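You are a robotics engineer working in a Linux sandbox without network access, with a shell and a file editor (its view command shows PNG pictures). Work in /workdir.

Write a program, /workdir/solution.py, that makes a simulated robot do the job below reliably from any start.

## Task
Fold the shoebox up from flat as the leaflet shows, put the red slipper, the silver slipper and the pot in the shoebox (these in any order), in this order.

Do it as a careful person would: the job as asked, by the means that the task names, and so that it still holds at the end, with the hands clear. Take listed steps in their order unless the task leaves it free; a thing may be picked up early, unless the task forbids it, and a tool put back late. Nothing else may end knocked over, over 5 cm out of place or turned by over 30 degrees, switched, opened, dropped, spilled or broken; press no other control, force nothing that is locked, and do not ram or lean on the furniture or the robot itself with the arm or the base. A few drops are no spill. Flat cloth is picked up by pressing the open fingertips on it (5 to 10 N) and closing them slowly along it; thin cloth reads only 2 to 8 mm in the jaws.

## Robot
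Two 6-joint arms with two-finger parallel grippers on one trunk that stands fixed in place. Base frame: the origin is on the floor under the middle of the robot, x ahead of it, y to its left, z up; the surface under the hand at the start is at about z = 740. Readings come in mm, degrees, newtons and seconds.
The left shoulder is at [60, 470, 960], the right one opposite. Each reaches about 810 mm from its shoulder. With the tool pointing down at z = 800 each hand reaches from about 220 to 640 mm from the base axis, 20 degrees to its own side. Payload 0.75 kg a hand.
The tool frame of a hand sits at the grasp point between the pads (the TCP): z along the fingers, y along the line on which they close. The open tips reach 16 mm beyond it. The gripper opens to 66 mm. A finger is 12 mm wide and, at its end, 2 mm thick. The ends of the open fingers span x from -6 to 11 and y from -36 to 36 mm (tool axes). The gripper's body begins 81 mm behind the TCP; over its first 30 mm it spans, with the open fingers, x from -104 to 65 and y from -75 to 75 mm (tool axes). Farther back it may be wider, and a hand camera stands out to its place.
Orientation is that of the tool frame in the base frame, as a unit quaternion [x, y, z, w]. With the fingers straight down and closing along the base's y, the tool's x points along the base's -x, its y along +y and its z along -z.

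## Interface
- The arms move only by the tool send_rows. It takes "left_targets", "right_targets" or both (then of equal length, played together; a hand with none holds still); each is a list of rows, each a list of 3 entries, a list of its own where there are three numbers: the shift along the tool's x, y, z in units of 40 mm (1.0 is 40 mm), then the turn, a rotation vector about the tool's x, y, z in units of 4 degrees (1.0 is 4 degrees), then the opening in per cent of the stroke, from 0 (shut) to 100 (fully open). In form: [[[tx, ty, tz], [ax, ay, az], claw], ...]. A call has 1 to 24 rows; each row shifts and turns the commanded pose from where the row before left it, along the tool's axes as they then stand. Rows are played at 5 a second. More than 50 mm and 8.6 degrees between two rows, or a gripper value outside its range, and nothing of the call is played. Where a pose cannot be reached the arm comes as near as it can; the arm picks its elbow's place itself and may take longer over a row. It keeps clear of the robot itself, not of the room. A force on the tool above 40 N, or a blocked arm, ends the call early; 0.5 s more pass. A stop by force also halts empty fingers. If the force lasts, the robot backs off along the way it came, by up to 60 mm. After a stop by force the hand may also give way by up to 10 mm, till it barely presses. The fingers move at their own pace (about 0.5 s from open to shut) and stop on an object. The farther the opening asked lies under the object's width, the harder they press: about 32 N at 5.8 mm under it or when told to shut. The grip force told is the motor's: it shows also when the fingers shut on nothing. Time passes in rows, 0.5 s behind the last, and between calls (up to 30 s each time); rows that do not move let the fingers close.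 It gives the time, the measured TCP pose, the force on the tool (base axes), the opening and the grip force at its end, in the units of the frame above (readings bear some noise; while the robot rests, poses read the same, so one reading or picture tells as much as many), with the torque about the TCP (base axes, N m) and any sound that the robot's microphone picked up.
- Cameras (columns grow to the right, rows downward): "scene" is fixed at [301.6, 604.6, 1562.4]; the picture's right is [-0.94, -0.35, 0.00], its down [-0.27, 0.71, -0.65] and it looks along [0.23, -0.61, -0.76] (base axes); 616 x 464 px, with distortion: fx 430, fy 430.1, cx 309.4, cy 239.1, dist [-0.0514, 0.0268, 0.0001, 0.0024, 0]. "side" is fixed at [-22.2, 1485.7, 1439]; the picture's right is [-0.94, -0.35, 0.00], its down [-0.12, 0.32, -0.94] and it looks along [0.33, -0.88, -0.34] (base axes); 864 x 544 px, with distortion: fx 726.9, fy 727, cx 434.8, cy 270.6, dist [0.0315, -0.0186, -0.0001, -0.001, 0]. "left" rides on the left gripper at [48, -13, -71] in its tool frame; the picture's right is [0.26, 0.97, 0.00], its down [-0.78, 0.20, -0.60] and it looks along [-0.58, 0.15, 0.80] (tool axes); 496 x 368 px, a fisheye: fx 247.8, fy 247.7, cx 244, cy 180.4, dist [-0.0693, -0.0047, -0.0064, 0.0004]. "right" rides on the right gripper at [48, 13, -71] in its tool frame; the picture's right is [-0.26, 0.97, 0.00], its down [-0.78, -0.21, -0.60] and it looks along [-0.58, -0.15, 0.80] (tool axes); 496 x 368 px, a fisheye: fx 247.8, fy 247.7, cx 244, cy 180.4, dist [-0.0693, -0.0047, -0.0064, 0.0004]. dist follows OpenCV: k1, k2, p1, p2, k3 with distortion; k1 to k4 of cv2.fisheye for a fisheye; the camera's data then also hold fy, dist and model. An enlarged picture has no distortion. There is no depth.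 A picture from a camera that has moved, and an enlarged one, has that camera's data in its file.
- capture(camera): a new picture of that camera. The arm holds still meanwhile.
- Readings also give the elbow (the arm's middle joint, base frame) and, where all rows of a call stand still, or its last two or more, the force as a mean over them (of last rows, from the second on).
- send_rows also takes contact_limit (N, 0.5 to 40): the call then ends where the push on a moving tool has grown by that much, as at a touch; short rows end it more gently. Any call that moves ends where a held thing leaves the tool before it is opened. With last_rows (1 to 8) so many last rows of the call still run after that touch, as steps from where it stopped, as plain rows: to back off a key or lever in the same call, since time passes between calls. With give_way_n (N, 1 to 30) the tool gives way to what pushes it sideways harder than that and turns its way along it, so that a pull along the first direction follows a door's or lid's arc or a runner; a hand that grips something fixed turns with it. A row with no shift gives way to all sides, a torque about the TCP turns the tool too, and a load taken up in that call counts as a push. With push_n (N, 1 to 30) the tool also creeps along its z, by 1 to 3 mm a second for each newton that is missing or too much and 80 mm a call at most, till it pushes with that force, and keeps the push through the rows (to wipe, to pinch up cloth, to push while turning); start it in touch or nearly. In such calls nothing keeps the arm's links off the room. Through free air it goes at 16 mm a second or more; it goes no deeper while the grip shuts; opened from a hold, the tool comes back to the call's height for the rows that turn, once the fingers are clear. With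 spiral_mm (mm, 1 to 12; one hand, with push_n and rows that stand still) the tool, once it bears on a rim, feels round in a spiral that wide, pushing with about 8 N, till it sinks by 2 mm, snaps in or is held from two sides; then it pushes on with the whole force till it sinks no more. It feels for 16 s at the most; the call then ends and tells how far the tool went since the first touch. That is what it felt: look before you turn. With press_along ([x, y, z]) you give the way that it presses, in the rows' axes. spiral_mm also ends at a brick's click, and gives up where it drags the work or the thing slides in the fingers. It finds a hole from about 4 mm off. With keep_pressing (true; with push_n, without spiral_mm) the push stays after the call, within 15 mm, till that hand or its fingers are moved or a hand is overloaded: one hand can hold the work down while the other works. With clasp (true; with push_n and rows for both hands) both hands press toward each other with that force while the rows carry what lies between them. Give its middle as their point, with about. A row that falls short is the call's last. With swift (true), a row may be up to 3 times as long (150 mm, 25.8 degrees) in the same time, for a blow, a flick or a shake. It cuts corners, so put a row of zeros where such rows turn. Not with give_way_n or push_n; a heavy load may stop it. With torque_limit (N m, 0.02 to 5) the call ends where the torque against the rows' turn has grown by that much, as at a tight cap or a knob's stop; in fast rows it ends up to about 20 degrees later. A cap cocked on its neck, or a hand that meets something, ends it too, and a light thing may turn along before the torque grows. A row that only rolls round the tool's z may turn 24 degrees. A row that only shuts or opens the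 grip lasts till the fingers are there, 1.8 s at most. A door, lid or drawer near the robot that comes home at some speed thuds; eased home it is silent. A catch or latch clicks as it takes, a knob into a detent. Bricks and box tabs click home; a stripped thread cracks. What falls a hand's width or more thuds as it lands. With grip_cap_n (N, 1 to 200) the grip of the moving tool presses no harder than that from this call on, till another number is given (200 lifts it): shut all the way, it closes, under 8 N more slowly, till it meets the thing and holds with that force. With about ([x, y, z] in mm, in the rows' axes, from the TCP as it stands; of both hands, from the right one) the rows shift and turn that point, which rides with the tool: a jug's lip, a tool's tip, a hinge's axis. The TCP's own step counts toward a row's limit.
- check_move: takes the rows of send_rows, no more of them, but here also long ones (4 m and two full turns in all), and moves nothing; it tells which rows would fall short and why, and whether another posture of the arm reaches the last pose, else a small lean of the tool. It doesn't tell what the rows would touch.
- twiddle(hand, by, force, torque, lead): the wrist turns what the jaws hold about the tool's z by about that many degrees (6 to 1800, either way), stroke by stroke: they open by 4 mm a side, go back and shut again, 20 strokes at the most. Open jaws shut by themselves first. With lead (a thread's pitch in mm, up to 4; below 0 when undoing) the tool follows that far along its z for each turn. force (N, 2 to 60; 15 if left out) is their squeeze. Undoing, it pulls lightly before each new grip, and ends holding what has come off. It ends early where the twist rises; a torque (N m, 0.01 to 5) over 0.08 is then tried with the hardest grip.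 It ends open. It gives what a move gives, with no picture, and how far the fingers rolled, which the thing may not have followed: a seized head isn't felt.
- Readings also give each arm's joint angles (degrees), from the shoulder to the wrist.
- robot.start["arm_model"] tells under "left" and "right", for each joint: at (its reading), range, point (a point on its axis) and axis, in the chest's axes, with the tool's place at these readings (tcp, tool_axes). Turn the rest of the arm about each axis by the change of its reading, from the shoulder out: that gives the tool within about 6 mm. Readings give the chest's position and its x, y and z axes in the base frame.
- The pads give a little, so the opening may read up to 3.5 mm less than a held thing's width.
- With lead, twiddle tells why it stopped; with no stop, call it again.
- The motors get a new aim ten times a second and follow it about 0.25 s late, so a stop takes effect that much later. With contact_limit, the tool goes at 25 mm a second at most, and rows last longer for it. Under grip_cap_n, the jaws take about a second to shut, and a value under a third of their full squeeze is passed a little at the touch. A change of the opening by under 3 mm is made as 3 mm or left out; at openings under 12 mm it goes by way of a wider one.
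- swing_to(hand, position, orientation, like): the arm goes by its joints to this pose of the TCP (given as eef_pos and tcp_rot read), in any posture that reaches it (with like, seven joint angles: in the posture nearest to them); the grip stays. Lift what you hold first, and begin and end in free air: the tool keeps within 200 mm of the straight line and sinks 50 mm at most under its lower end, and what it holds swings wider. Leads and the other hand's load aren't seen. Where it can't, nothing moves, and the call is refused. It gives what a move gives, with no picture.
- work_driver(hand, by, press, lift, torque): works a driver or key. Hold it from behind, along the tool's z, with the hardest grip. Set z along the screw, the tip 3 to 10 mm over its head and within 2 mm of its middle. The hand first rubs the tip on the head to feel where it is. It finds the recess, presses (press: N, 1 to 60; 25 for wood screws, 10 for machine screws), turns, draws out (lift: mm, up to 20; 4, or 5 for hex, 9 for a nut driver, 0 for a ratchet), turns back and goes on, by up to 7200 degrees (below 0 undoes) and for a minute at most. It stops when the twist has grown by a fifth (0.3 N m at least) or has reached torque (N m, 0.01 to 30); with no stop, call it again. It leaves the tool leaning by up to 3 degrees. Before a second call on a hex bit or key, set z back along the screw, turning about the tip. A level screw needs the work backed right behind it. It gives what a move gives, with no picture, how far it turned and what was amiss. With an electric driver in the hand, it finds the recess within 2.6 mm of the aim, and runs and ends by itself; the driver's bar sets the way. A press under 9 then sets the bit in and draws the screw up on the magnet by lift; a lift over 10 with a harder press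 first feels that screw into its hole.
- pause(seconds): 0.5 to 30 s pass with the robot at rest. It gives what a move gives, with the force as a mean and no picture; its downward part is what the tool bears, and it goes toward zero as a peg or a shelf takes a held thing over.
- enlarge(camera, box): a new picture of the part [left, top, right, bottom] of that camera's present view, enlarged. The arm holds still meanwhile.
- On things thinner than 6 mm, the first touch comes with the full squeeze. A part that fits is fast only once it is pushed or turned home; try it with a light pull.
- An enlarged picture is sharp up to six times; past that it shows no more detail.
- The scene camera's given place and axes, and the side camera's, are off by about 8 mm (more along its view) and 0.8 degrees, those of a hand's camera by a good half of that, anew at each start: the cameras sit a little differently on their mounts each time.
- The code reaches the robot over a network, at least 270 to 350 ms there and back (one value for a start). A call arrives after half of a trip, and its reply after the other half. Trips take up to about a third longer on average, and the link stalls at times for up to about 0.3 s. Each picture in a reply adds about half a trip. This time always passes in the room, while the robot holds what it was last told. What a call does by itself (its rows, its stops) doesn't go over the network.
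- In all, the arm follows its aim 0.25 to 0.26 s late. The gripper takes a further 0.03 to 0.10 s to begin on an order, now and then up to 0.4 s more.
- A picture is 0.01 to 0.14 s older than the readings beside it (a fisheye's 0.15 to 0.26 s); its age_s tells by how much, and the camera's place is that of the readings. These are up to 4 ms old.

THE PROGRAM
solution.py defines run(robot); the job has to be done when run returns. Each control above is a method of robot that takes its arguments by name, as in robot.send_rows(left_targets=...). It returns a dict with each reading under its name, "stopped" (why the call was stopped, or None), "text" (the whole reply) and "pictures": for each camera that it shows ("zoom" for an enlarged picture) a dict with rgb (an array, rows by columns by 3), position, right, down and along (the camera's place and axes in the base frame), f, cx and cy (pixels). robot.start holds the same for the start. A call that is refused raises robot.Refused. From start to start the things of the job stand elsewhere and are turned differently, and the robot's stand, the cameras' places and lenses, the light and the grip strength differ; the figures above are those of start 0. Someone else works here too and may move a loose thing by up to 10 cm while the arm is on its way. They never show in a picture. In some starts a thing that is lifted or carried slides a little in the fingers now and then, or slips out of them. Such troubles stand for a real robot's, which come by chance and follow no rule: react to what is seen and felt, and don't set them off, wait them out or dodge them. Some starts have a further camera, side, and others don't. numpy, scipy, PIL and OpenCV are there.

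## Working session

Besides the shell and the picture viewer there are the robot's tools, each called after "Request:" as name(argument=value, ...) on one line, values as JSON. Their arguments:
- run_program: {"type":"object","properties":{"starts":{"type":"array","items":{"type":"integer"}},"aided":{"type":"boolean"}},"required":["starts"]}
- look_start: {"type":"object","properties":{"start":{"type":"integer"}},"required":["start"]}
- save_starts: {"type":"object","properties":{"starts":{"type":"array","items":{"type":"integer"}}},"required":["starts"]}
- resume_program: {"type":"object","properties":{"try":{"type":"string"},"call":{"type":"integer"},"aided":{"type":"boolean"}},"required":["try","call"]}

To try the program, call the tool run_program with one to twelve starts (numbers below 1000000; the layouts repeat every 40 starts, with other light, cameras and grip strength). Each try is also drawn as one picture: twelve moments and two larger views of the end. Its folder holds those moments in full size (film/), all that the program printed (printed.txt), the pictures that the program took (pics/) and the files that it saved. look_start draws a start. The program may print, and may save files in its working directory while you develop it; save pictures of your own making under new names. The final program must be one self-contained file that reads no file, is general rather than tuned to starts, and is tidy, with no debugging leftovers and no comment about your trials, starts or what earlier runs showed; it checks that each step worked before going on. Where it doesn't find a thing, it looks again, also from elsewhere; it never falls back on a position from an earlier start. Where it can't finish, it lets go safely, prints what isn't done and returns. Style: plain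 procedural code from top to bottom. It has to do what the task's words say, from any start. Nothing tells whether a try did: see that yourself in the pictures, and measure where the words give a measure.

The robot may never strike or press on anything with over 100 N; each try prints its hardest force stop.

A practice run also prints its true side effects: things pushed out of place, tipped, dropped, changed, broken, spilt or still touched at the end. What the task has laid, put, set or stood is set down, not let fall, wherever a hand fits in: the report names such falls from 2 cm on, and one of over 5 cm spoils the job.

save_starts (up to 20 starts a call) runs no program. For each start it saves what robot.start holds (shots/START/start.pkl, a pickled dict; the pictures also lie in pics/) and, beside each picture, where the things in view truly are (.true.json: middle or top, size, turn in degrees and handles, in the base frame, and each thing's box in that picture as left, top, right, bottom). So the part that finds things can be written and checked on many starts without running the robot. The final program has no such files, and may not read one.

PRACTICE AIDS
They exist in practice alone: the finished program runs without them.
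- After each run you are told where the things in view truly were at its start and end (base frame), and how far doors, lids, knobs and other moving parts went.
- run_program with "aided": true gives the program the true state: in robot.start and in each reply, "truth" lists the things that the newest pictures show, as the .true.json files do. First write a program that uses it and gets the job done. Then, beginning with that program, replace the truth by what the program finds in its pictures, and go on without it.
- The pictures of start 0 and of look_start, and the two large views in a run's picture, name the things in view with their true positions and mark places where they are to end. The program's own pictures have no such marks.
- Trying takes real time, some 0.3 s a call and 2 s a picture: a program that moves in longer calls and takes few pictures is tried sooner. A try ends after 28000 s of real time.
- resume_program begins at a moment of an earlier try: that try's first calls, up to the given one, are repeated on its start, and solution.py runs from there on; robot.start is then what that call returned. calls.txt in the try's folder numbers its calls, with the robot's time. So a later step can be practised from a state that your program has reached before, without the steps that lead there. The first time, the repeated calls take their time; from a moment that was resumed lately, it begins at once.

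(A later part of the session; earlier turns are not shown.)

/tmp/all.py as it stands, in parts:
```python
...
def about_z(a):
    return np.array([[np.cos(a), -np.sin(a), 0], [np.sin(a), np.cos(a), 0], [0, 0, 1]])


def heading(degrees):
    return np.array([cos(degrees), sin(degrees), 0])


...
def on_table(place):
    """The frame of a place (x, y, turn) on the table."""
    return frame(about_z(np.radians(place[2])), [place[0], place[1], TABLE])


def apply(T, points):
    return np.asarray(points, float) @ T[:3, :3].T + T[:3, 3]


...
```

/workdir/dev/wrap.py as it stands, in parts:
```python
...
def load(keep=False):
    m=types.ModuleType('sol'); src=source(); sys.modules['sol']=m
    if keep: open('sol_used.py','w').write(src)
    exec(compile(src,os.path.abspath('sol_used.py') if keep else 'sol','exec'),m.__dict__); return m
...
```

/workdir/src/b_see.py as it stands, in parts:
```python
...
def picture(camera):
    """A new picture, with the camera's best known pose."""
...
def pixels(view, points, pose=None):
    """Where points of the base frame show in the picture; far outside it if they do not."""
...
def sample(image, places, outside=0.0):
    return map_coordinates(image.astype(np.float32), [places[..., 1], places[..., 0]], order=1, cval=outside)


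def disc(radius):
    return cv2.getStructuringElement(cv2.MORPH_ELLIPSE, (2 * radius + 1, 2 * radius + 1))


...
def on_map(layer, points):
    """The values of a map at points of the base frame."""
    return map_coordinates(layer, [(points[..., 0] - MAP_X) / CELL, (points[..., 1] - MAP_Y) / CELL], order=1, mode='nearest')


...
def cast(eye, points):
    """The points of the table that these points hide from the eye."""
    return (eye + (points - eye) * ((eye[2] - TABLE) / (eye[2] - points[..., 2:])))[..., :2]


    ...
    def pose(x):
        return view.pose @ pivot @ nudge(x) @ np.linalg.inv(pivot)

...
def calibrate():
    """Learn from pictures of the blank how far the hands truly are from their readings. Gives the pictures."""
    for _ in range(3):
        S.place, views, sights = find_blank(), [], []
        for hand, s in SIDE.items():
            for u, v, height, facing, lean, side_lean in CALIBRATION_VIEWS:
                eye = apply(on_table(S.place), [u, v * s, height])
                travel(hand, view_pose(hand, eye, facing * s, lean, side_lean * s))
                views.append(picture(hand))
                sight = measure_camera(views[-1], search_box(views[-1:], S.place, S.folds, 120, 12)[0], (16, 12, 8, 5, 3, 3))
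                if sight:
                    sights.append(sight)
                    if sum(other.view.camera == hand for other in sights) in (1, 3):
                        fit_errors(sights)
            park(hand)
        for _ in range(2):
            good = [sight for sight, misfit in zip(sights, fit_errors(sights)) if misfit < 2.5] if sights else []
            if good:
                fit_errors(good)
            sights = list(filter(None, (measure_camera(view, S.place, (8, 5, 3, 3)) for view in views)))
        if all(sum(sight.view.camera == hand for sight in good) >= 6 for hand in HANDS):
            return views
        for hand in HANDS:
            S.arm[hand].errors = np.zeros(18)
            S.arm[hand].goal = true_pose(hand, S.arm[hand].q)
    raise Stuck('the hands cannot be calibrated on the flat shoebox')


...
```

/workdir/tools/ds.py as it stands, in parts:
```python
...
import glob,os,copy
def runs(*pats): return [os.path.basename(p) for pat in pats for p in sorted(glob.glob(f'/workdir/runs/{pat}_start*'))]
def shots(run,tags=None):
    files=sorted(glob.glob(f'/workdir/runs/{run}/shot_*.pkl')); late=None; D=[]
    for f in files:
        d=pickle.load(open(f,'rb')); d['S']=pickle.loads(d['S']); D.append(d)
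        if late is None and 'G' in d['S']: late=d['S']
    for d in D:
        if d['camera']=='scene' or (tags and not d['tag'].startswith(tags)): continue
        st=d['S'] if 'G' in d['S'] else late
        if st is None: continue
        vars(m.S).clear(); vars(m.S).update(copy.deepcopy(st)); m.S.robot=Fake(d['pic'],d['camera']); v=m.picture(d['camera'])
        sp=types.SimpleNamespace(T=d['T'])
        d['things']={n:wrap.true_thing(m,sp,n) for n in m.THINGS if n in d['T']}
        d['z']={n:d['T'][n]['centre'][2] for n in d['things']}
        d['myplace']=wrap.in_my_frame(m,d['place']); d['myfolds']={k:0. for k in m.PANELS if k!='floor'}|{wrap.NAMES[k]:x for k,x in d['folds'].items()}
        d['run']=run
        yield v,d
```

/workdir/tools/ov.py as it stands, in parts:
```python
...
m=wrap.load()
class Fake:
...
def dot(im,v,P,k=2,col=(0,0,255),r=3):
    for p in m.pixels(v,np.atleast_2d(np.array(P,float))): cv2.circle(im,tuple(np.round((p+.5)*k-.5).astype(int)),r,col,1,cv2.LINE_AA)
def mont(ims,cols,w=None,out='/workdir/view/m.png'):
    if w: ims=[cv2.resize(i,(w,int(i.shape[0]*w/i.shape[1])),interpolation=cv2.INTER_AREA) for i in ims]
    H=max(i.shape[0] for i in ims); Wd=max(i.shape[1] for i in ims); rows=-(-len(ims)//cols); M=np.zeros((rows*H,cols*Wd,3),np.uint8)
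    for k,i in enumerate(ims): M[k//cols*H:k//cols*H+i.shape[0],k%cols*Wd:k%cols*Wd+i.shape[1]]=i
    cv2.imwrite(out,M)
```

View /workdir/view/m.png

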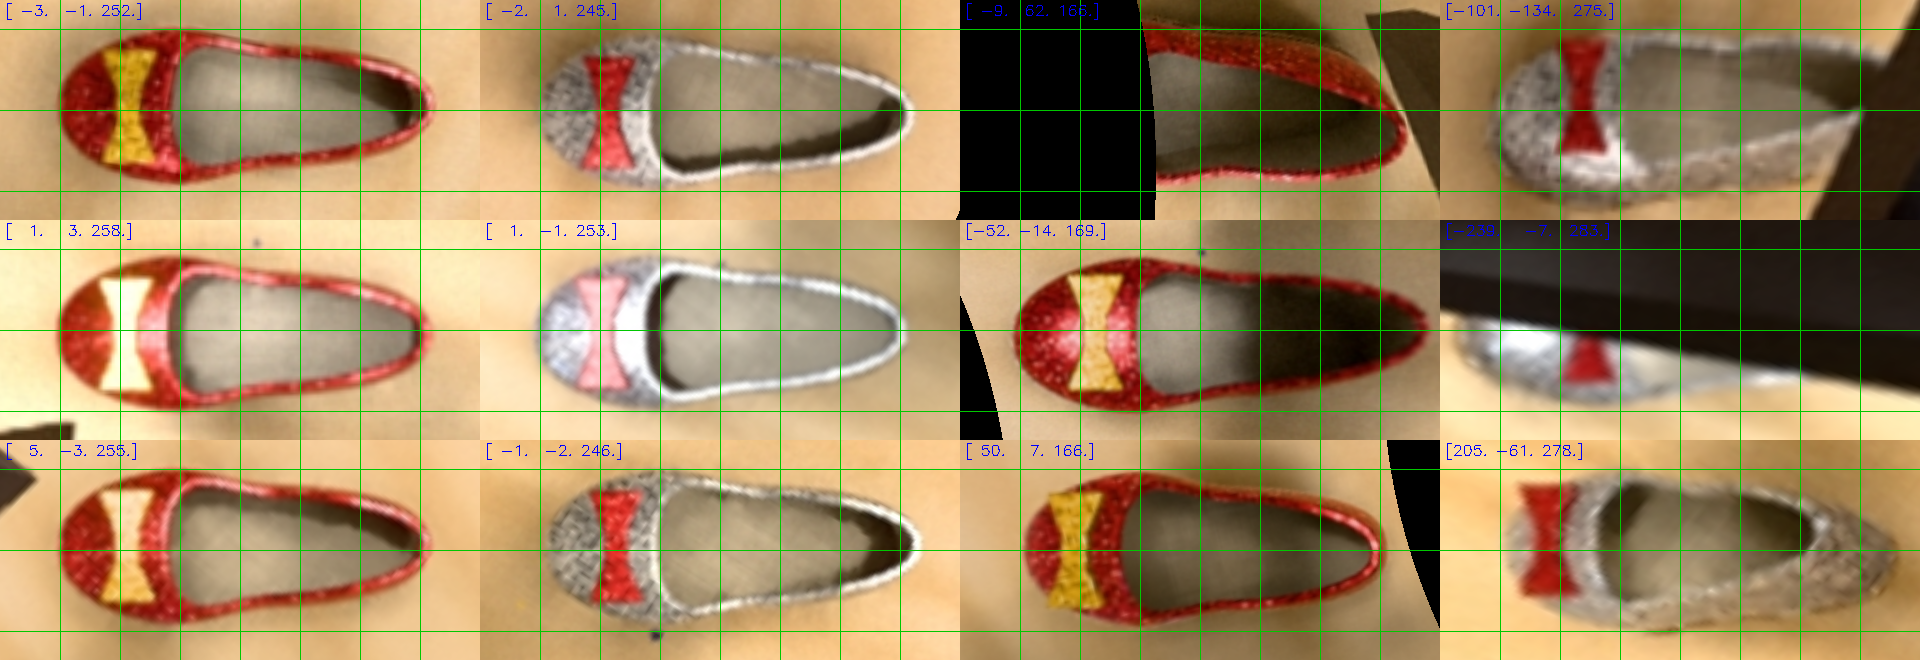

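```bash
cd /workdir; cat > src/c_look.py <<'E'


# ---------------------------------------------------------------- looking for the things

SLIPPERS = ('red slipper', 'silver slipper')
THINGS = SLIPPERS + ('pot',)
# One side of a slipper's rim from toe to heel, and points on its toe cap: along it, across it and up.
SLIPPER_RIM = [(-60, 3, 12), (-55, 11, 12), (-47, 17, 12), (-36, 21, 13), (-22, 23, 16), (-10, 21, 20), (0, 19, 21), (12, 17, 24),
               (25, 15, 27), (38, 12, 30), (50, 8, 33), (58, 3, 35)]
TOE_CAP = [(-52, 5, 16), (-44, 12, 18), (-26, 14, 22), (-25, 4, 25)]


def shape_of(name):
    """A thing's size, points on it as it shows from above, and points just beside it."""
    if name == 'pot':
        ring = np.array([heading(a) for a in range(0, 360, 30)])
        return SimpleNamespace(length=37, width=37, on=np.r_[ring * 15, ring[::2] * 8] + W * 39, off=ring * 23 + W * 39, turns=[0])
    rim, cap = (np.r_[half, np.multiply(half, [1, -1, 1])] for half in (SLIPPER_RIM, TOE_CAP))
    outward = np.c_[rim[:, 0] - rim[:, 0].clip(-38, 46), rim[:, 1], 0 * rim[:, 2]]
    beside = rim + 9 * outward / np.linalg.norm(outward, axis=1, keepdims=True)
    return SimpleNamespace(length=127, width=52, on=np.r_[rim, cap], off=beside, turns=range(0, 360, 10))


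SHAPES = {name: shape_of(name) for name in THINGS}


def ramp(values, low, high):
    return np.clip((values - low) / (high - low), 0, 1)


def busy_map(view):
    """How sharply the brightness changes at each pixel."""
    grey = view.light.mean(-1)
    return np.hypot(cv2.Sobel(grey, cv2.CV_32F, 1, 0), cv2.Sobel(grey, cv2.CV_32F, 0, 1)) / 8


def thing_evidence(view, table):
    """For each thing, how much each pixel looks like it. Colours are taken against that of the wood."""
    clear = cv2.erode(np.uint8(S.arm[view.camera].clear_view), disc(4)) & cv2.dilate(np.uint8(view.lit), disc(12))
    place = pixels(view, table)
    place = place[(sample(clear & view.lit, place) > 0.99) & (sample(view.magenta, place) < 0.1)]
    if len(place) < 20:
        return {}
    red, green, blue = (view.light[..., k] - np.median(sample(view.light[..., k], place)) for k in range(3))
    busy = busy_map(view)
    busy = ramp(cv2.GaussianBlur(busy, (0, 0), 0.8) - np.median(sample(busy, place)), 0.01, 0.05)
    ruby = ramp(red - green, 0.45, 0.9)
    near_ruby = cv2.dilate(ruby, disc(3))
    pale = ramp(blue - green, 0.08, 0.17) * ramp(red + blue - 2 * green, 0.33, 0.23)
    layers = np.maximum(ruby, 0.7 * busy * near_ruby), np.maximum(busy, pale) * (1 - ruby) * (1 - 0.7 * near_ruby), pale * ramp(green, -0.6, -0.3)
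    return {name: cv2.GaussianBlur(layer * clear, (0, 0), 0.8) for name, layer in zip(THINGS, layers)}


def match_shape(view, evidence, shape, poses):
    """How well the shape fits at each of the poses (x, y, turn)."""
    def mean_at(points):
        flat = (poses[:, :2] @ [1, 1j])[:, None] + np.exp(1j * np.radians(poses[:, 2:])) * (points[:, :2] @ [1, 1j])
        return sample(evidence, pixels(view, np.stack([flat.real, flat.imag, TABLE + points[:, 2] + 0 * flat.real], -1))).mean(1)

    return mean_at(shape.on) - 0.6 * mean_at(shape.off)


def grid(*axes):
    return np.stack(np.meshgrid(*axes, indexing='ij'), -1).reshape(-1, len(axes))


def spot_things(view):
    """The things that show in a hand's picture."""
    spots = view.pose[:2, 3] + grid(*[np.arange(-330, 331, 6.0)] * 2)
    spots = spots[(on_map(S.inside_table, spots) > -10) & (on_map(S.off_leaflet, spots) > 10)]
    table, found = np.c_[spots, np.full(len(spots), TABLE)], {}
    for name, evidence in thing_evidence(view, table).items():
        shape = SHAPES[name]
        nearby = sample(cv2.blur(evidence, (41, 41) if name in SLIPPERS else (15, 15)), pixels(view, table + W * shape.on[:, 2].mean()))
        likely = spots[np.argsort(-nearby)[:900]]
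        poses = np.c_[np.repeat(likely, len(shape.turns), 0), np.tile(shape.turns, len(likely))]
        for size in (2, 0.7, 0):
            scores = match_shape(view, evidence, shape, poses)
            best = poses[scores.argmax()]
            poses = best + size * grid(*[np.arange(-3, 4)] * 3)
        found[name] = SimpleNamespace(centre=best[:2], turn=best[2], length=shape.length, width=shape.width, score=scores.max())
    return found
E
sed -i '/^SLIPPERS = /d; /^THINGS = /d' src/f_pack.py
cat > /tmp/t1.py <<'E'
import sys; sys.path.insert(0,'/workdir/tools')
from ds import *
import time
out=[]
for run in runs(*sys.argv[2:]):
    for v,d in shots(run):
        t0=time.time(); F=m.spot_things(v); dt=time.time()-t0
        for n,f in F.items():
            t=d['things'].get(n); 
            if t is not None and d['z'][n]>775: continue
            e=m.about_z(np.radians(-t.turn))[:2,:2]@(f.centre-t.centre) if t else np.array([999,999.])
            dturn=0 if n=='pot' or not t else (f.turn-t.turn+180)%360-180
            rt=np.linalg.norm(v.pose[:2,3]-t.centre) if t else 999
            out.append((run,d['n'],d['tag'].split(':')[0],n,f.score,*e,dturn,rt,np.linalg.norm(v.pose[:2,3]-f.centre),dt))
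pickle.dump(out,open(f'/tmp/t1_{sys.argv[1]}.pkl','wb'))
E
cat > /tmp/t1s.py <<'E'
import pickle,numpy as np
np.set_printoptions(precision=2,suppress=True,linewidth=200)
O=pickle.load(open('/tmp/t1_a.pkl','rb'))+pickle.load(open('/tmp/t1_b.pkl','rb'))
print(len(O),'time',np.mean([o[-1] for o in O]))
for n in ('red slipper','silver slipper','pot'):
    X=[o for o in O if o[3]==n]; ok=lambda o:np.hypot(o[5],o[6])<25
    for tag in ('look_down','hover_over'):
        Y=[o for o in X if o[2]==tag and o[8]<90]; G=np.array([o[4:8] for o in Y if ok(o)])
        print(n,tag,len(Y),'score',np.percentile(G[:,0],[0,10,50]),'mean',G[:,1:].mean(0),'sd',G[:,1:].std(0),'max',abs(G[:,1:]).max(0),'miss',[(o[0],o[1],round(o[4],2)) for o in Y if not ok(o)][:5])
        print('   low',[(o[0],o[1],round(o[4],2)) for o in sorted(filter(ok,Y),key=lambda o:o[4])[:3]])
    print('   far ok',np.percentile([o[4] for o in X if ok(o) and o[8]>90],[10,25,50,75]))
    print('   false',[(o[0],o[1],round(o[4],2),round(o[9])) for o in sorted([o for o in X if not ok(o)],key=lambda o:-o[4])[:7]])
E
(python3 /tmp/t1.py a 043 & python3 /tmp/t1.py b 038 037 036; wait); python3 /tmp/t1s.py
```

```text
1913 time 0.583751979699262
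red slipper look_down 25 score [0.54 0.61 0.7 ] mean [-0.81  0.1   0.07] sd [1.06 0.84 1.08] max [2.27 1.64 3.4 ] miss [('043_start8', 364, np.float32(0.58))]
   low [('043_start8', 58, np.float32(0.54)), ('043_start8', 350, np.float32(0.54)), ('043_start8', 47, np.float32(0.6))]
red slipper hover_over 10 score [0.49 0.76 0.87] mean [ 1.77  0.27 16.29] sd [ 2.8   1.38 50.12] max [  9.74   2.71 166.62] miss []
   low [('043_start24', 60, np.float32(0.49)), ('038_start13', 60, np.float32(0.79)), ('043_start13', 60, np.float32(0.79))]
   far ok [0.44 0.51 0.6  0.64]
   false [('037_start12', 50, np.float32(0.93), 71), ('038_start13', 21, np.float32(0.69), 284), ('036_start13', 21, np.float32(0.69), 283), ('043_start13', 21, np.float32(0.69), 284), ('043_start8', 364, np.float32(0.58), 55), ('037_start12', 17, np.float32(0.54), 339), ('037_start10', 21, np.float32(0.49), 226)]
silver slipper look_down 30 score [0.71 0.84 0.86] mean [0.58 0.81 5.66] sd [ 1.95  1.37 30.29] max [  5.55   3.1  168.22] miss []
   low [('043_start24', 372, np.float32(0.71)), ('043_start8', 400, np.float32(0.73)), ('043_start24', 355, np.float32(0.79))]
silver slipper hover_over 16 score [0.81 0.87 0.89] mean [2.33 0.07 1.55] sd [2.1  0.56 1.38] max [4.38 1.21 3.04] miss [('043_start13', 74, np.float32(0.78)), ('043_start13', 355, np.float32(0.82)), ('043_start2', 79, np.float32(0.77)), ('043_start24', 343, np.float32(0.78)), ('038_start13', 74, np.float32(0.78))]
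   low [('038_start39', 64, np.float32(0.81)), ('043_start13', 412, np.float32(0.88)), ('043_start13', 423, np.float32(0.88))]
   far ok [0.64 0.66 0.68 0.71]
   false [('043_start13', 34, np.float32(0.83), 269), ('043_start13', 355, np.float32(0.82), 183), ('043_start8', 58, np.float32(0.82), 345), ('036_start2', 63, np.float32(0.82), 162), ('037_start10', 42, np.float32(0.82), 420), ('043_start8', 350, np.float32(0.82), 348), ('038_start13', 34, np.float32(0.82), 267)]
pot look_down 20 score [0.99 0.99 1.  ] mean [-0.48  1.33  0.  ] sd [0.97 0.83 0.  ] max [1.96 2.6  0.  ] miss []
   low [('043_start24', 54, np.float32(0.99)), ('043_start24', 74, np.float32(0.99)), ('038_start24', 54, np.float32(0.99))]
pot hover_over 2 score [0.94 0.95 0.97] mean [-3.18  2.31  0.  ] sd [0.36 0.67 0.  ] max [3.54 2.99 0.  ] miss []
   low [('043_start24', 360, np.float32(0.94)), ('043_start8', 388, np.float32(0.99))]
   far ok [0.82 0.84 0.84 0.87]
   false [('036_start8', 56, np.float32(0.93), 13), ('038_start13', 17, np.float32(0.87), 245), ('043_start13', 17, np.float32(0.87), 244), ('036_start13', 17, np.float32(0.86), 244), ('037_start33', 32, np.float32(0.84), 218), ('043_start8', 275, np.float32(0.83), 171), ('043_start8', 273, np.float32(0.83), 169)]
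```

```bash
cd /workdir; cat > /tmp/t2.py <<'E'
import sys; sys.path.insert(0,'/workdir/tools')
from ds import *
ims=[]
for a in sys.argv[1:]:
    run,n,k=a.split(':'); name=m.THINGS[int(k)]
    for v,d in shots(run):
        if d['n']!=int(n): continue
        keep={}; te=m.thing_evidence
        def spy(*a): keep.update(te(*a)); return keep
        m.thing_evidence=spy; F=m.spot_things(v); m.thing_evidence=te
        im=v.lens['rgb'][...,::-1].copy(); f=F.get(name)
        if f: dot(im,v,m.apply(m.on_table([*f.centre,f.turn]),m.SHAPES[name].on),1,(0,255,0),1)
        cv2.putText(im,f'{a} {f.score if f else -1:.2f}',(5,360),0,.6,(255,255,0),2)
        ims+=[im,cv2.cvtColor(np.uint8(keep[name].clip(0,1)*255),cv2.COLOR_GRAY2BGR)]; break
mont(ims,6,320)
E
python3 /tmp/t2.py 043_start13:34:1 043_start13:355:1 043_start8:58:1 043_start13:74:1 037_start10:42:1 043_start13:21:0 043_start8:364:0 043_start8:58:0 037_start12:50:0 043_start13:17:2 043_start8:275:2 037_start33:32:2
```

```text
(no output)
```

View /workdir/view/m.png

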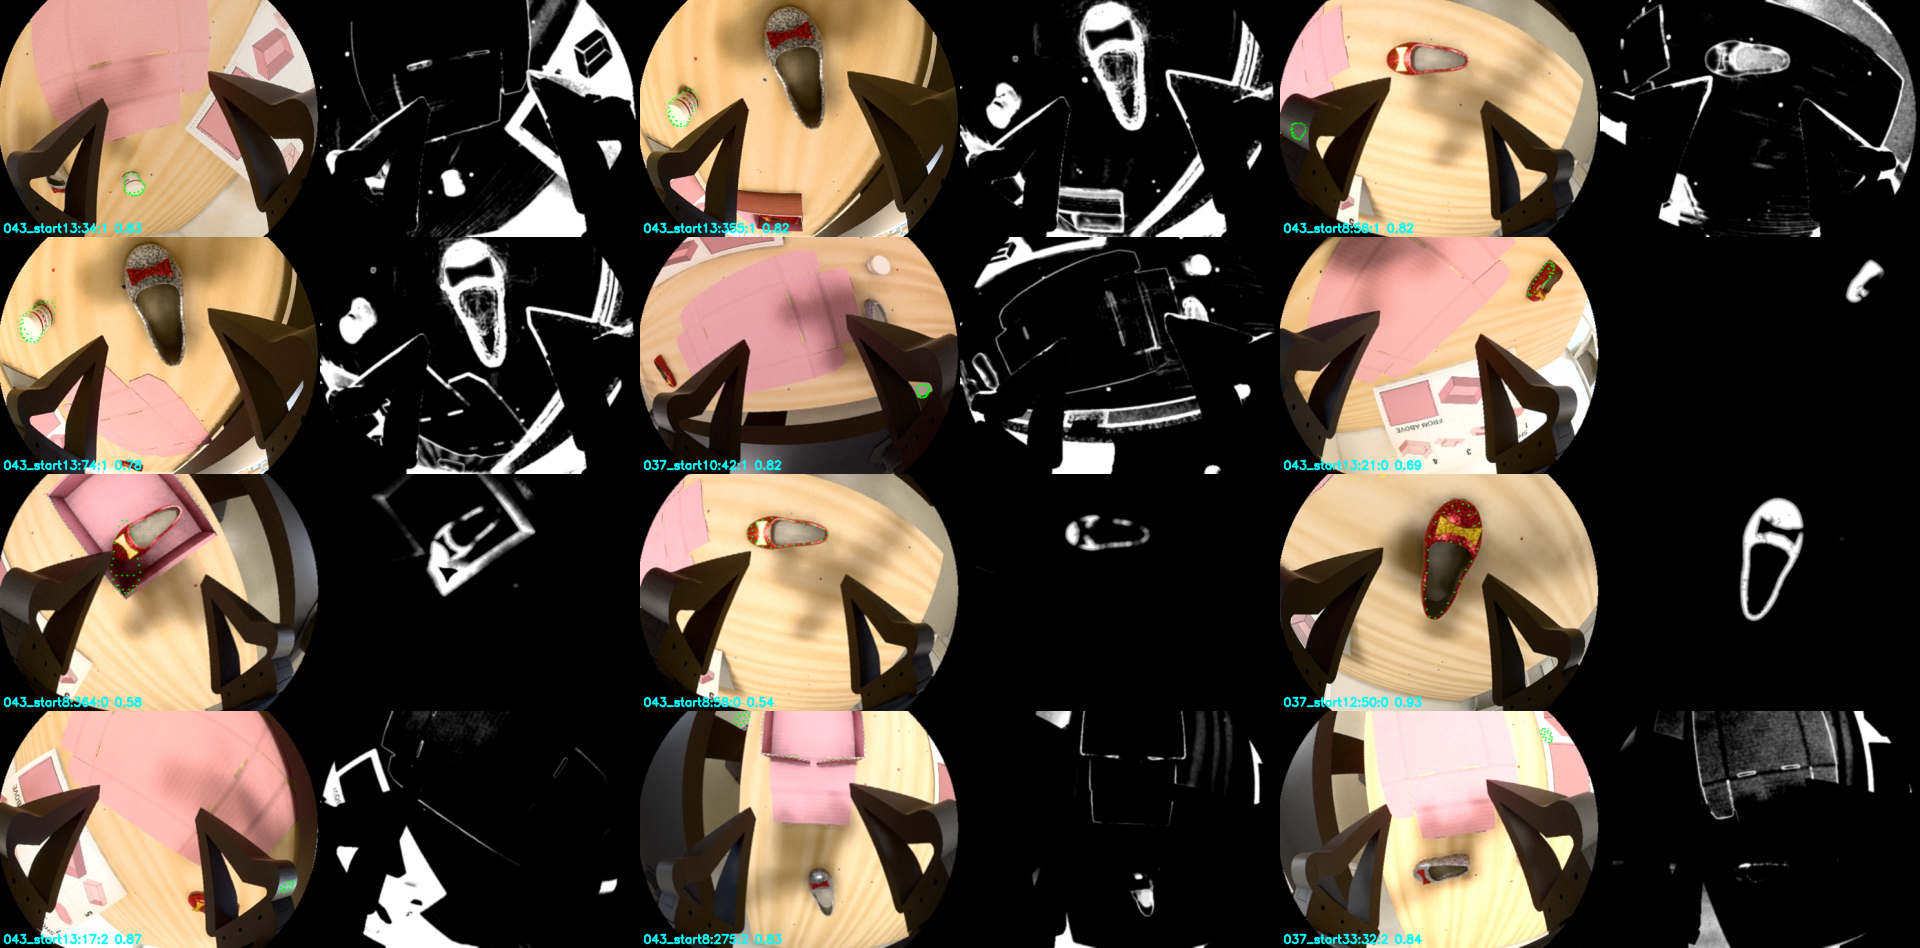

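```bash
cd /workdir; cat > tools/sub.py <<'E'
def sub(f,a,b):
    f='/workdir/src/'+f if '/' not in f else f
    s=open(f).read(); assert s.count(a)==1,(f,a,s.count(a)); open(f,'w').write(s.replace(a,b))
E
python3 - <<'E'
import sys; sys.path.insert(0,'/workdir/tools')
from sub import sub
sub('b_see.py','''    for hand in HANDS:
        S.arm[hand].clear_view = np.sum([view.lit for view in views if view.camera == hand], 0) >= 2
''','''

def mask_fingers(views):
    """Note the part of each hand's picture that its open fingers leave free: there the table shows its colours."""
    for hand in HANDS:
        count = 0
        for view in (view for view in views if view.camera == hand):
            colourful = np.ptp(view.light, axis=-1)
            count = count + (view.lit & (colourful > 0.5 * np.median(colourful[view.lit])))
        _, labels, stats, _ = cv2.connectedComponentsWithStats(cv2.morphologyEx(np.uint8(count >= 2), cv2.MORPH_OPEN, disc(4)))
        free = np.uint8(labels == 1 + stats[1:, cv2.CC_STAT_AREA].argmax())
        S.arm[hand].clear_view = cv2.erode(cv2.morphologyEx(free, cv2.MORPH_CLOSE, disc(9)), disc(4))
''')
sub('c_look.py',"cv2.erode(np.uint8(S.arm[view.camera].clear_view), disc(4)) &","S.arm[view.camera].clear_view &")
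sub('c_look.py','''    ruby = ramp(red - green, 0.45, 0.9)
    near_ruby = cv2.dilate(ruby, disc(3))
''','''    near_red = cv2.dilate(ramp(red - green, 0.3, 0.7), disc(3))
''')
sub('c_look.py','''np.maximum(ruby, 0.7 * busy * near_ruby), np.maximum(busy, pale) * (1 - ruby) * (1 - 0.7 * near_ruby), pale * ramp(green, -0.6, -0.3)''',
'''(np.maximum(busy * near_red, ramp(red - green, 0.9, 1.2)), np.maximum(busy, pale) * (1 - 0.7 * near_red) * ramp(red - green, 0.7, 0.3),
              pale * ramp(green, -0.6, -0.3))''')
sub('c_look.py','''    spots = view.pose[:2, 3] + grid(*[np.arange(-330, 331, 6.0)] * 2)
''','''    offsets = grid(*[np.arange(-330, 331, 6.0)] * 2)
    spots = view.pose[:2, 3] + offsets[np.hypot(*offsets.T) < 0.9 * (view.pose[2, 3] - TABLE)]
''')
sub('/workdir/tools/ds.py','''    for d in D:
''','''    if late is None: return
    vars(m.S).clear(); vars(m.S).update(copy.deepcopy(late)); V=[]
    for d in D:
        if d['tag'].startswith('calibrate'): m.S.robot=Fake(d['pic'],d['camera']); V.append(m.picture(d['camera']))
    if V: m.mask_fingers(V); CV.update({h:m.S.arm[h].clear_view for h in m.HANDS})
    for d in D:
''')
sub('/workdir/tools/ds.py',"        sp=types","        for h in CV: m.S.arm[h].clear_view=CV[h]\n        sp=types")
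sub('/workdir/tools/ds.py',"def runs","CV={}\ndef runs")
E
sed -i 's/round(o\[4\],2)/round(float(o[4]),2)/g' /tmp/t1s.py; sed -i "s/(o\[0\],o\[1\],/(o[0][1:3]+'_'+o[0][9:],o[1],/g" /tmp/t1s.py
(python3 /tmp/t1.py a 043 & python3 /tmp/t1.py b 038 037 036; wait); python3 /tmp/t1s.py
```

```text
1913 time 0.5753241199756628
red slipper look_down 25 score [0.76 0.79 0.93] mean [-1.58  0.28  0.11] sd [1.06 1.24 1.63] max [4.36 1.79 5.32] miss []
   low [('43_8', 364, 0.76), ('43_24', 355, 0.77), ('43_8', 383, 0.78)]
red slipper hover_over 10 score [0.62 0.87 0.95] mean [ 0.9   0.62 16.13] sd [ 3.76  1.59 49.93] max [ 10.62   3.16 165.92] miss []
   low [('43_24', 60, 0.62), ('43_8', 352, 0.9), ('43_13', 60, 0.91)]
   far ok [0.59 0.63 0.71 0.76]
   false [('37_12', 50, 1.0, 72), ('38_39', 23, 0.61, 172), ('36_39', 23, 0.61, 172), ('36_2', 21, 0.6, 169), ('37_2', 21, 0.6, 170), ('43_2', 21, 0.59, 171), ('38_2', 21, 0.59, 171)]
silver slipper look_down 30 score [0.72 0.81 0.84] mean [0.87 0.92 5.53] sd [ 2.23  1.37 30.81] max [  6.25   3.18 170.82] miss []
   low [('43_24', 372, 0.72), ('43_8', 400, 0.75), ('43_24', 355, 0.78)]
silver slipper hover_over 16 score [0.77 0.78 0.88] mean [1.01 0.37 0.9 ] sd [2.34 0.65 1.58] max [4.38 1.21 3.04] miss []
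   low [('43_2', 79, 0.77), ('43_24', 343, 0.78), ('38_2', 74, 0.79)]
   far ok [0.63 0.64 0.67 0.7 ]
   false [('43_2', 94, 0.78, 190), ('43_8', 192, 0.76, 249), ('43_2', 73, 0.75, 193), ('38_24', 194, 0.75, 252), ('43_2', 301, 0.73, 243), ('38_2', 232, 0.73, 238), ('43_8', 146, 0.73, 246)]
pot look_down 20 score [1. 1. 1.] mean [-0.78  1.7   0.  ] sd [0.74 0.73 0.  ] max [1.88 2.63 0.  ] miss []
   low [('43_24', 74, 1.0), ('38_2', 86, 1.0), ('38_24', 75, 1.0)]
pot hover_over 2 score [1. 1. 1.] mean [-1.15  0.91  0.  ] sd [0.62 0.99 0.  ] max [1.77 1.9  0.  ] miss []
   low [('43_24', 360, 1.0), ('43_8', 388, 1.0)]
   far ok [0.79 0.84 0.86 0.89]
   false [('36_8', 56, 0.92, 14), ('43_2', 94, 0.81, 34), ('38_24', 100, 0.8, 192), ('38_24', 171, 0.8, 200), ('43_13', 40, 0.8, 145), ('38_24', 105, 0.79, 192), ('43_13', 178, 0.79, 200)]
```

```bash
cd /workdir; python3 /tmp/t2.py 043_start8:192:1 038_start24:194:1 038_start2:232:1 043_start8:146:1 038_start39:23:0 043_start2:21:0 036_start8:56:2 038_start24:100:2 043_start13:40:2 043_start13:178:2 043_start24:372:1 043_start8:400:1
```

```text
(no output)
```

View /workdir/view/m.png

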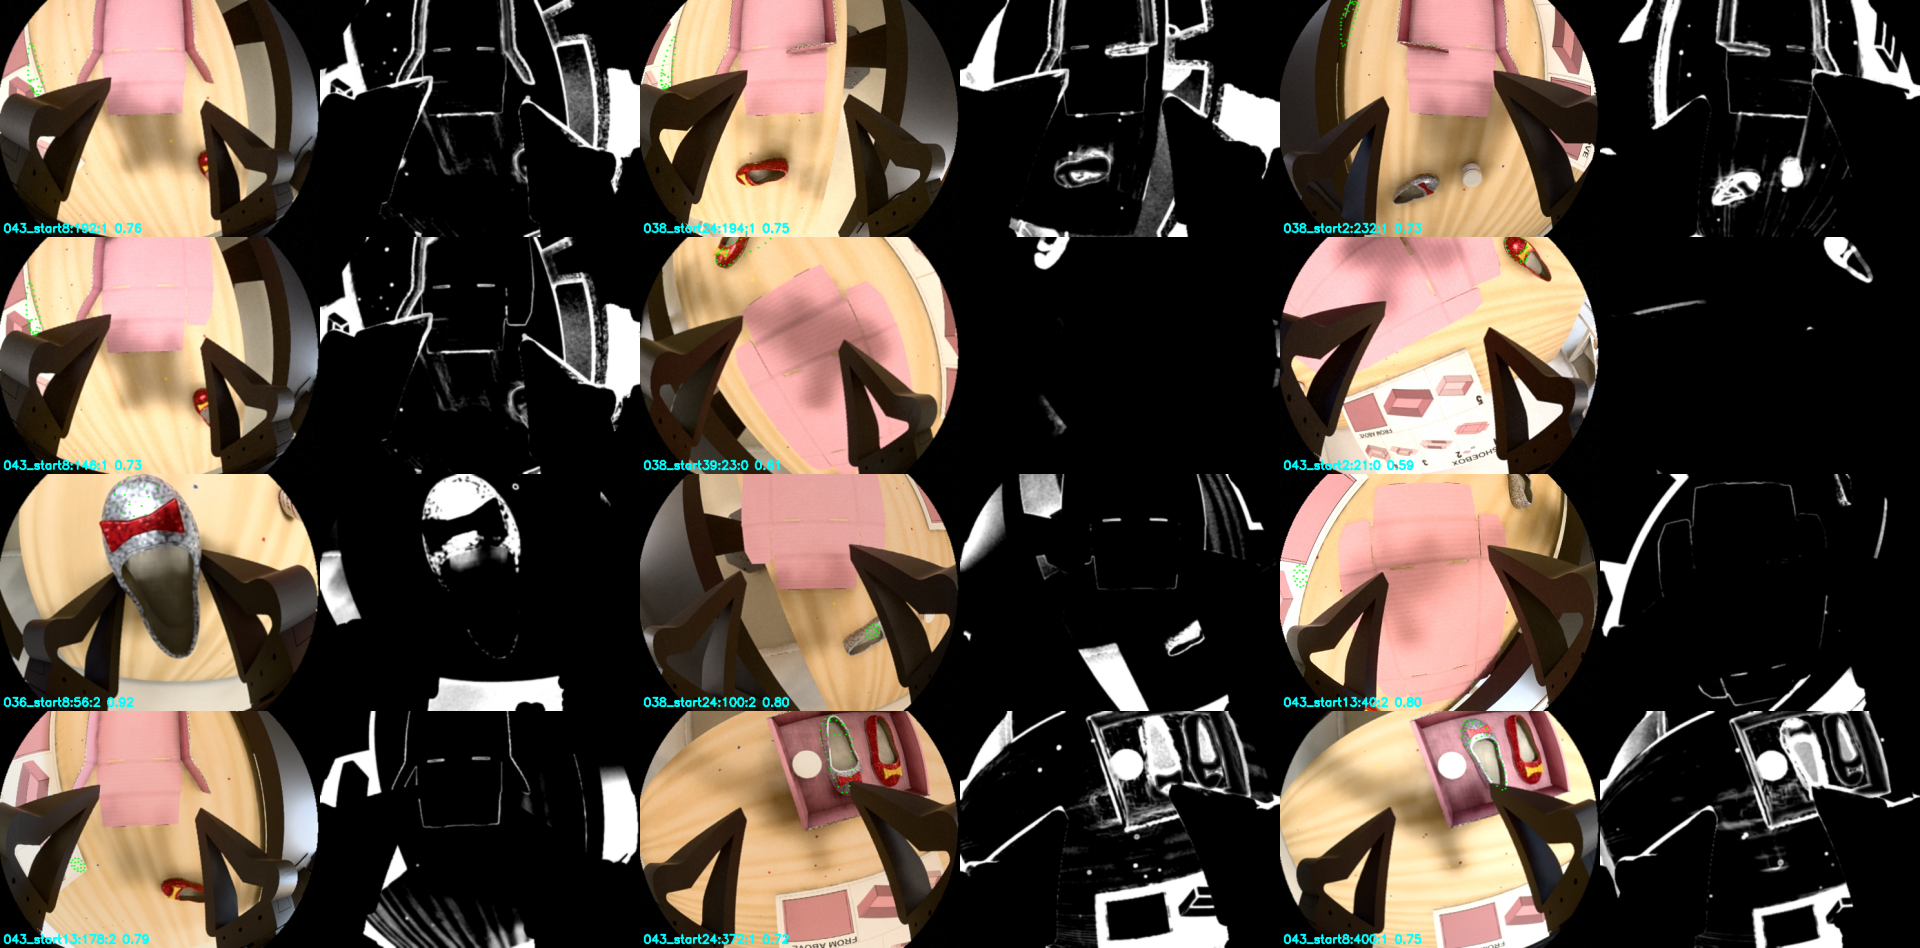

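```bash
cd /workdir; python3 - <<'E'
import sys; sys.path.insert(0,'/workdir/tools')
from sub import sub
s=open('src/c_look.py').read()
a=s.index('def thing_evidence'); 
s=s[:a]+'''def thing_evidence(view, table):
    """For each thing, how much each pixel looks like it. Colours are taken against that of the wood."""
    place = pixels(view, table)
    place = place[(sample(S.arm[view.camera].clear_view & view.lit, place) > 0.99) & (sample(view.magenta, place) < 0.1)]
    if len(place) < 20:
        return {}
    red, green, blue = (view.light[..., k] - np.median(sample(view.light[..., k], place)) for k in range(3))
    busy = busy_map(view)
    busy = ramp(cv2.GaussianBlur(busy, (0, 0), 0.8) - np.median(sample(busy, place)), 0.01, 0.05)
    near_red = cv2.dilate(ramp(red - green, 0.3, 0.7), disc(3))
    pale = ramp(blue - green, 0.08, 0.17) * ramp(red + blue - 2 * green, 0.33, 0.23)
    return {'red slipper': np.maximum(busy * near_red, ramp(red - green, 0.9, 1.2)),
            'silver slipper': np.maximum(busy, pale) * (1 - 0.7 * near_red) * ramp(red - green, 0.7, 0.3),
            'pot': pale * ramp(green, -0.5, -0.2)}


def match_shape(view, evidence, shape, poses):
    """How well the shape fits at each of the poses (x, y, turn). What cannot be seen counts against it."""
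    clear = S.arm[view.camera].clear_view & cv2.dilate(np.uint8(view.lit), disc(12))

    def mean_at(points, unseen):
        flat = (poses[:, :2] @ [1, 1j])[:, None] + np.exp(1j * np.radians(poses[:, 2:])) * (points[:, :2] @ [1, 1j])
        points = np.stack([flat.real, flat.imag, TABLE + points[:, 2] + 0 * flat.real], -1)
        values = sample(cv2.GaussianBlur(np.where(clear, evidence, unseen), (0, 0), 0.8), pixels(view, points), unseen)
        return np.where(on_map(S.off_leaflet, cast(view.pose[:3, 3], points)) > 0, values, unseen).mean(1)

    return mean_at(shape.on, 0.0) - 0.7 * mean_at(shape.off, 0.7)


def grid(*axes):
    return np.stack(np.meshgrid(*axes, indexing='ij'), -1).reshape(-1, len(axes))


def spot_things(view):
    """The things that show in a hand's picture."""
    offsets = grid(*[np.arange(-330, 331, 6.0)] * 2)
    spots = view.pose[:2, 3] + offsets[np.hypot(*offsets.T) < 0.9 * (view.pose[2, 3] - TABLE)]
    spots = spots[(on_map(S.inside_table, spots) > 5) & (on_map(S.off_leaflet, spots) > 10)]
    if getattr(S,'test',None): spots=S.test(spots)
    table, found = np.c_[spots, np.full(len(spots), TABLE)], {}
    for name, evidence in thing_evidence(view, table).items():
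        shape = SHAPES[name]
        nearby = cv2.blur(evidence * S.arm[view.camera].clear_view, (41, 41) if name in SLIPPERS else (15, 15))
        likely = spots[np.argsort(-sample(nearby, pixels(view, table + W * shape.on[:, 2].mean())))[:900]]
        poses = np.c_[np.repeat(likely, len(shape.turns), 0), np.tile(shape.turns, len(likely))]
        for size in (2, 0.7, 0):
            scores = match_shape(view, evidence, shape, poses)
            best = poses[scores.argmax()]
            poses = best + size * grid(*[np.arange(-3, 4)] * 3)
        found[name] = SimpleNamespace(centre=best[:2], turn=best[2], length=shape.length, width=shape.width, score=scores.max())
    return found
'''
open('src/c_look.py','w').write(s)
E
cat > /tmp/t3.py <<'E'
import sys; sys.path.insert(0,'/workdir/tools')
from ds import *
res={n:[] for n in m.THINGS}
for run in runs(*sys.argv[1:]):
    if run=='043_start2': continue
    for v,d in shots(run,('look_down','hover','picture_of')):
        for n in m.THINGS:
            if n not in d['things']: continue
            m.S.test=lambda s:s[(np.hypot(*(s-v.pose[:2,3]).T)<110)&(np.hypot(*(s-d['things'][n].centre).T)>(60 if n=='pot' else 120))]
            th=m.thing_evidence; tb=[]
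            def te(view,table):
                o=m.grid(*[np.arange(-250,251,8.)]*2)+v.pose[:2,3]; o=o[(m.on_map(m.S.inside_table,o)>5)&(m.on_map(m.S.off_leaflet,o)>10)]
                e=th(view,np.c_[o,np.full(len(o),740.)]); return {n:e[n]} if len(table) and e else {}
            m.thing_evidence=te; F=m.spot_things(v); m.thing_evidence=th
            if n in F: res[n].append((round(float(F[n].score),2),run[1:3]+'_'+run[9:],d['n']))
for n in res: print(n,sorted(res[n])[::-1][:8])
E
(python3 /tmp/t1.py a 043 & python3 /tmp/t1.py b 038 037 036; wait); python3 /tmp/t1s.py; (python3 /tmp/t3.py 043 & python3 /tmp/t3.py 038; wait)
```

```text
1913 time 0.9833422096001185
red slipper look_down 25 score [0.62 0.77 0.93] mean [-1.58  0.27  0.19] sd [1.18 1.24 1.59] max [5.05 1.79 5.32] miss []
   low [('43_24', 355, 0.62), ('43_8', 383, 0.68), ('43_8', 364, 0.74)]
red slipper hover_over 10 score [0.48 0.85 0.95] mean [ 1.38  0.91 15.47] sd [ 4.4   2.13 47.95] max [ 12.97   5.86 159.32] miss []
   low [('43_24', 60, 0.48), ('43_8', 352, 0.9), ('43_13', 60, 0.91)]
   far ok [0.55 0.66 0.69 0.73]
   false [('37_12', 50, 1.0, 72), ('38_39', 141, 0.57, 254), ('38_39', 159, 0.55, 254), ('38_13', 199, 0.55, 219), ('38_13', 211, 0.54, 220), ('38_13', 182, 0.54, 219), ('38_13', 161, 0.54, 221)]
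silver slipper look_down 30 score [0.65 0.81 0.84] mean [ 0.71  0.74 -0.3 ] sd [ 2.31  1.62 43.52] max [  6.24   3.92 169.62] miss []
   low [('43_8', 400, 0.65), ('43_24', 372, 0.69), ('43_24', 355, 0.77)]
silver slipper hover_over 16 score [0.72 0.74 0.81] mean [1.65 0.28 1.4 ] sd [2.33 0.63 1.48] max [4.57 1.62 3.04] miss []
   low [('43_2', 79, 0.72), ('43_24', 343, 0.73), ('38_2', 74, 0.75)]
   far ok [0.59 0.61 0.64 0.67]
   false [('37_12', 30, 0.68, 123), ('37_12', 38, 0.67, 186), ('43_13', 178, 0.66, 222), ('38_13', 211, 0.66, 230), ('38_13', 182, 0.66, 228), ('43_13', 172, 0.65, 223), ('43_13', 132, 0.65, 219)]
pot look_down 20 score [1. 1. 1.] mean [-0.78  1.7   0.  ] sd [0.74 0.73 0.  ] max [1.88 2.63 0.  ] miss []
   low [('43_24', 74, 1.0), ('38_2', 86, 1.0), ('38_24', 75, 1.0)]
pot hover_over 2 score [1. 1. 1.] mean [-1.15  0.91  0.  ] sd [0.62 0.99 0.  ] max [1.77 1.9  0.  ] miss []
   low [('43_24', 360, 1.0), ('43_8', 388, 1.0)]
   far ok [0.67 0.81 0.83 0.87]
   false [('36_8', 56, 0.78, 13), ('43_8', 369, 0.75, 2), ('37_12', 30, 0.74, 122), ('37_33', 32, 0.68, 99), ('43_24', 90, 0.66, 192), ('38_24', 342, 0.66, 212), ('43_24', 108, 0.66, 192)]
Still running in the background as job /tmp/bash_jobs.1000/c3e4e97f8d78 (pid 7855).
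```

```bash
cd /workdir; sleep 120; cat /tmp/bash_jobs.1000/c3e4e97f8d78/stdout | tail -6; python3 /tmp/t2.py 037_start12:30:1 037_start12:38:1 043_start13:178:1 043_start8:369:2 037_start12:30:2 037_start33:32:2 038_start39:141:0 038_start13:199:0 043_start24:355:0
```

```text
red slipper [(0.42, '43_8', 383), (0.38, '43_24', 355), (0.31, '43_8', 273), (0.31, '43_8', 226), (0.3, '43_24', 343), (0.29, '43_8', 275), (0.29, '43_24', 74), (0.29, '43_24', 54)]
silver slipper [(0.58, '43_8', 388), (0.55, '43_13', 86), (0.55, '43_13', 54), (0.54, '43_8', 386), (0.54, '43_24', 360), (0.53, '43_24', 316), (0.52, '43_8', 86), (0.52, '43_8', 54)]
pot [(0.75, '43_8', 369), (0.74, '43_8', 51), (0.73, '43_8', 72), (0.67, '43_13', 399), (0.67, '43_13', 388), (0.66, '43_13', 432), (0.66, '43_13', 421), (0.66, '43_13', 366)]
red slipper [(0.4, '38_2', 265), (0.39, '38_2', 247), (0.38, '38_2', 252), (0.37, '38_2', 263), (0.34, '38_2', 232), (0.33, '38_13', 280), (0.32, '38_2', 196), (0.31, '38_39', 228)]
silver slipper [(0.55, '38_39', 54), (0.55, '38_2', 86), (0.55, '38_2', 54), (0.55, '38_13', 54), (0.54, '38_39', 76), (0.54, '38_13', 86), (0.51, '38_24', 75), (0.5, '38_24', 54)]
pot [(0.71, '38_2', 72), (0.7, '38_2', 51), (0.65, '38_13', 51), (0.64, '38_39', 62), (0.64, '38_39', 51), (0.64, '38_13', 72), (0.61, '38_24', 72), (0.58, '38_24', 51)]
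```

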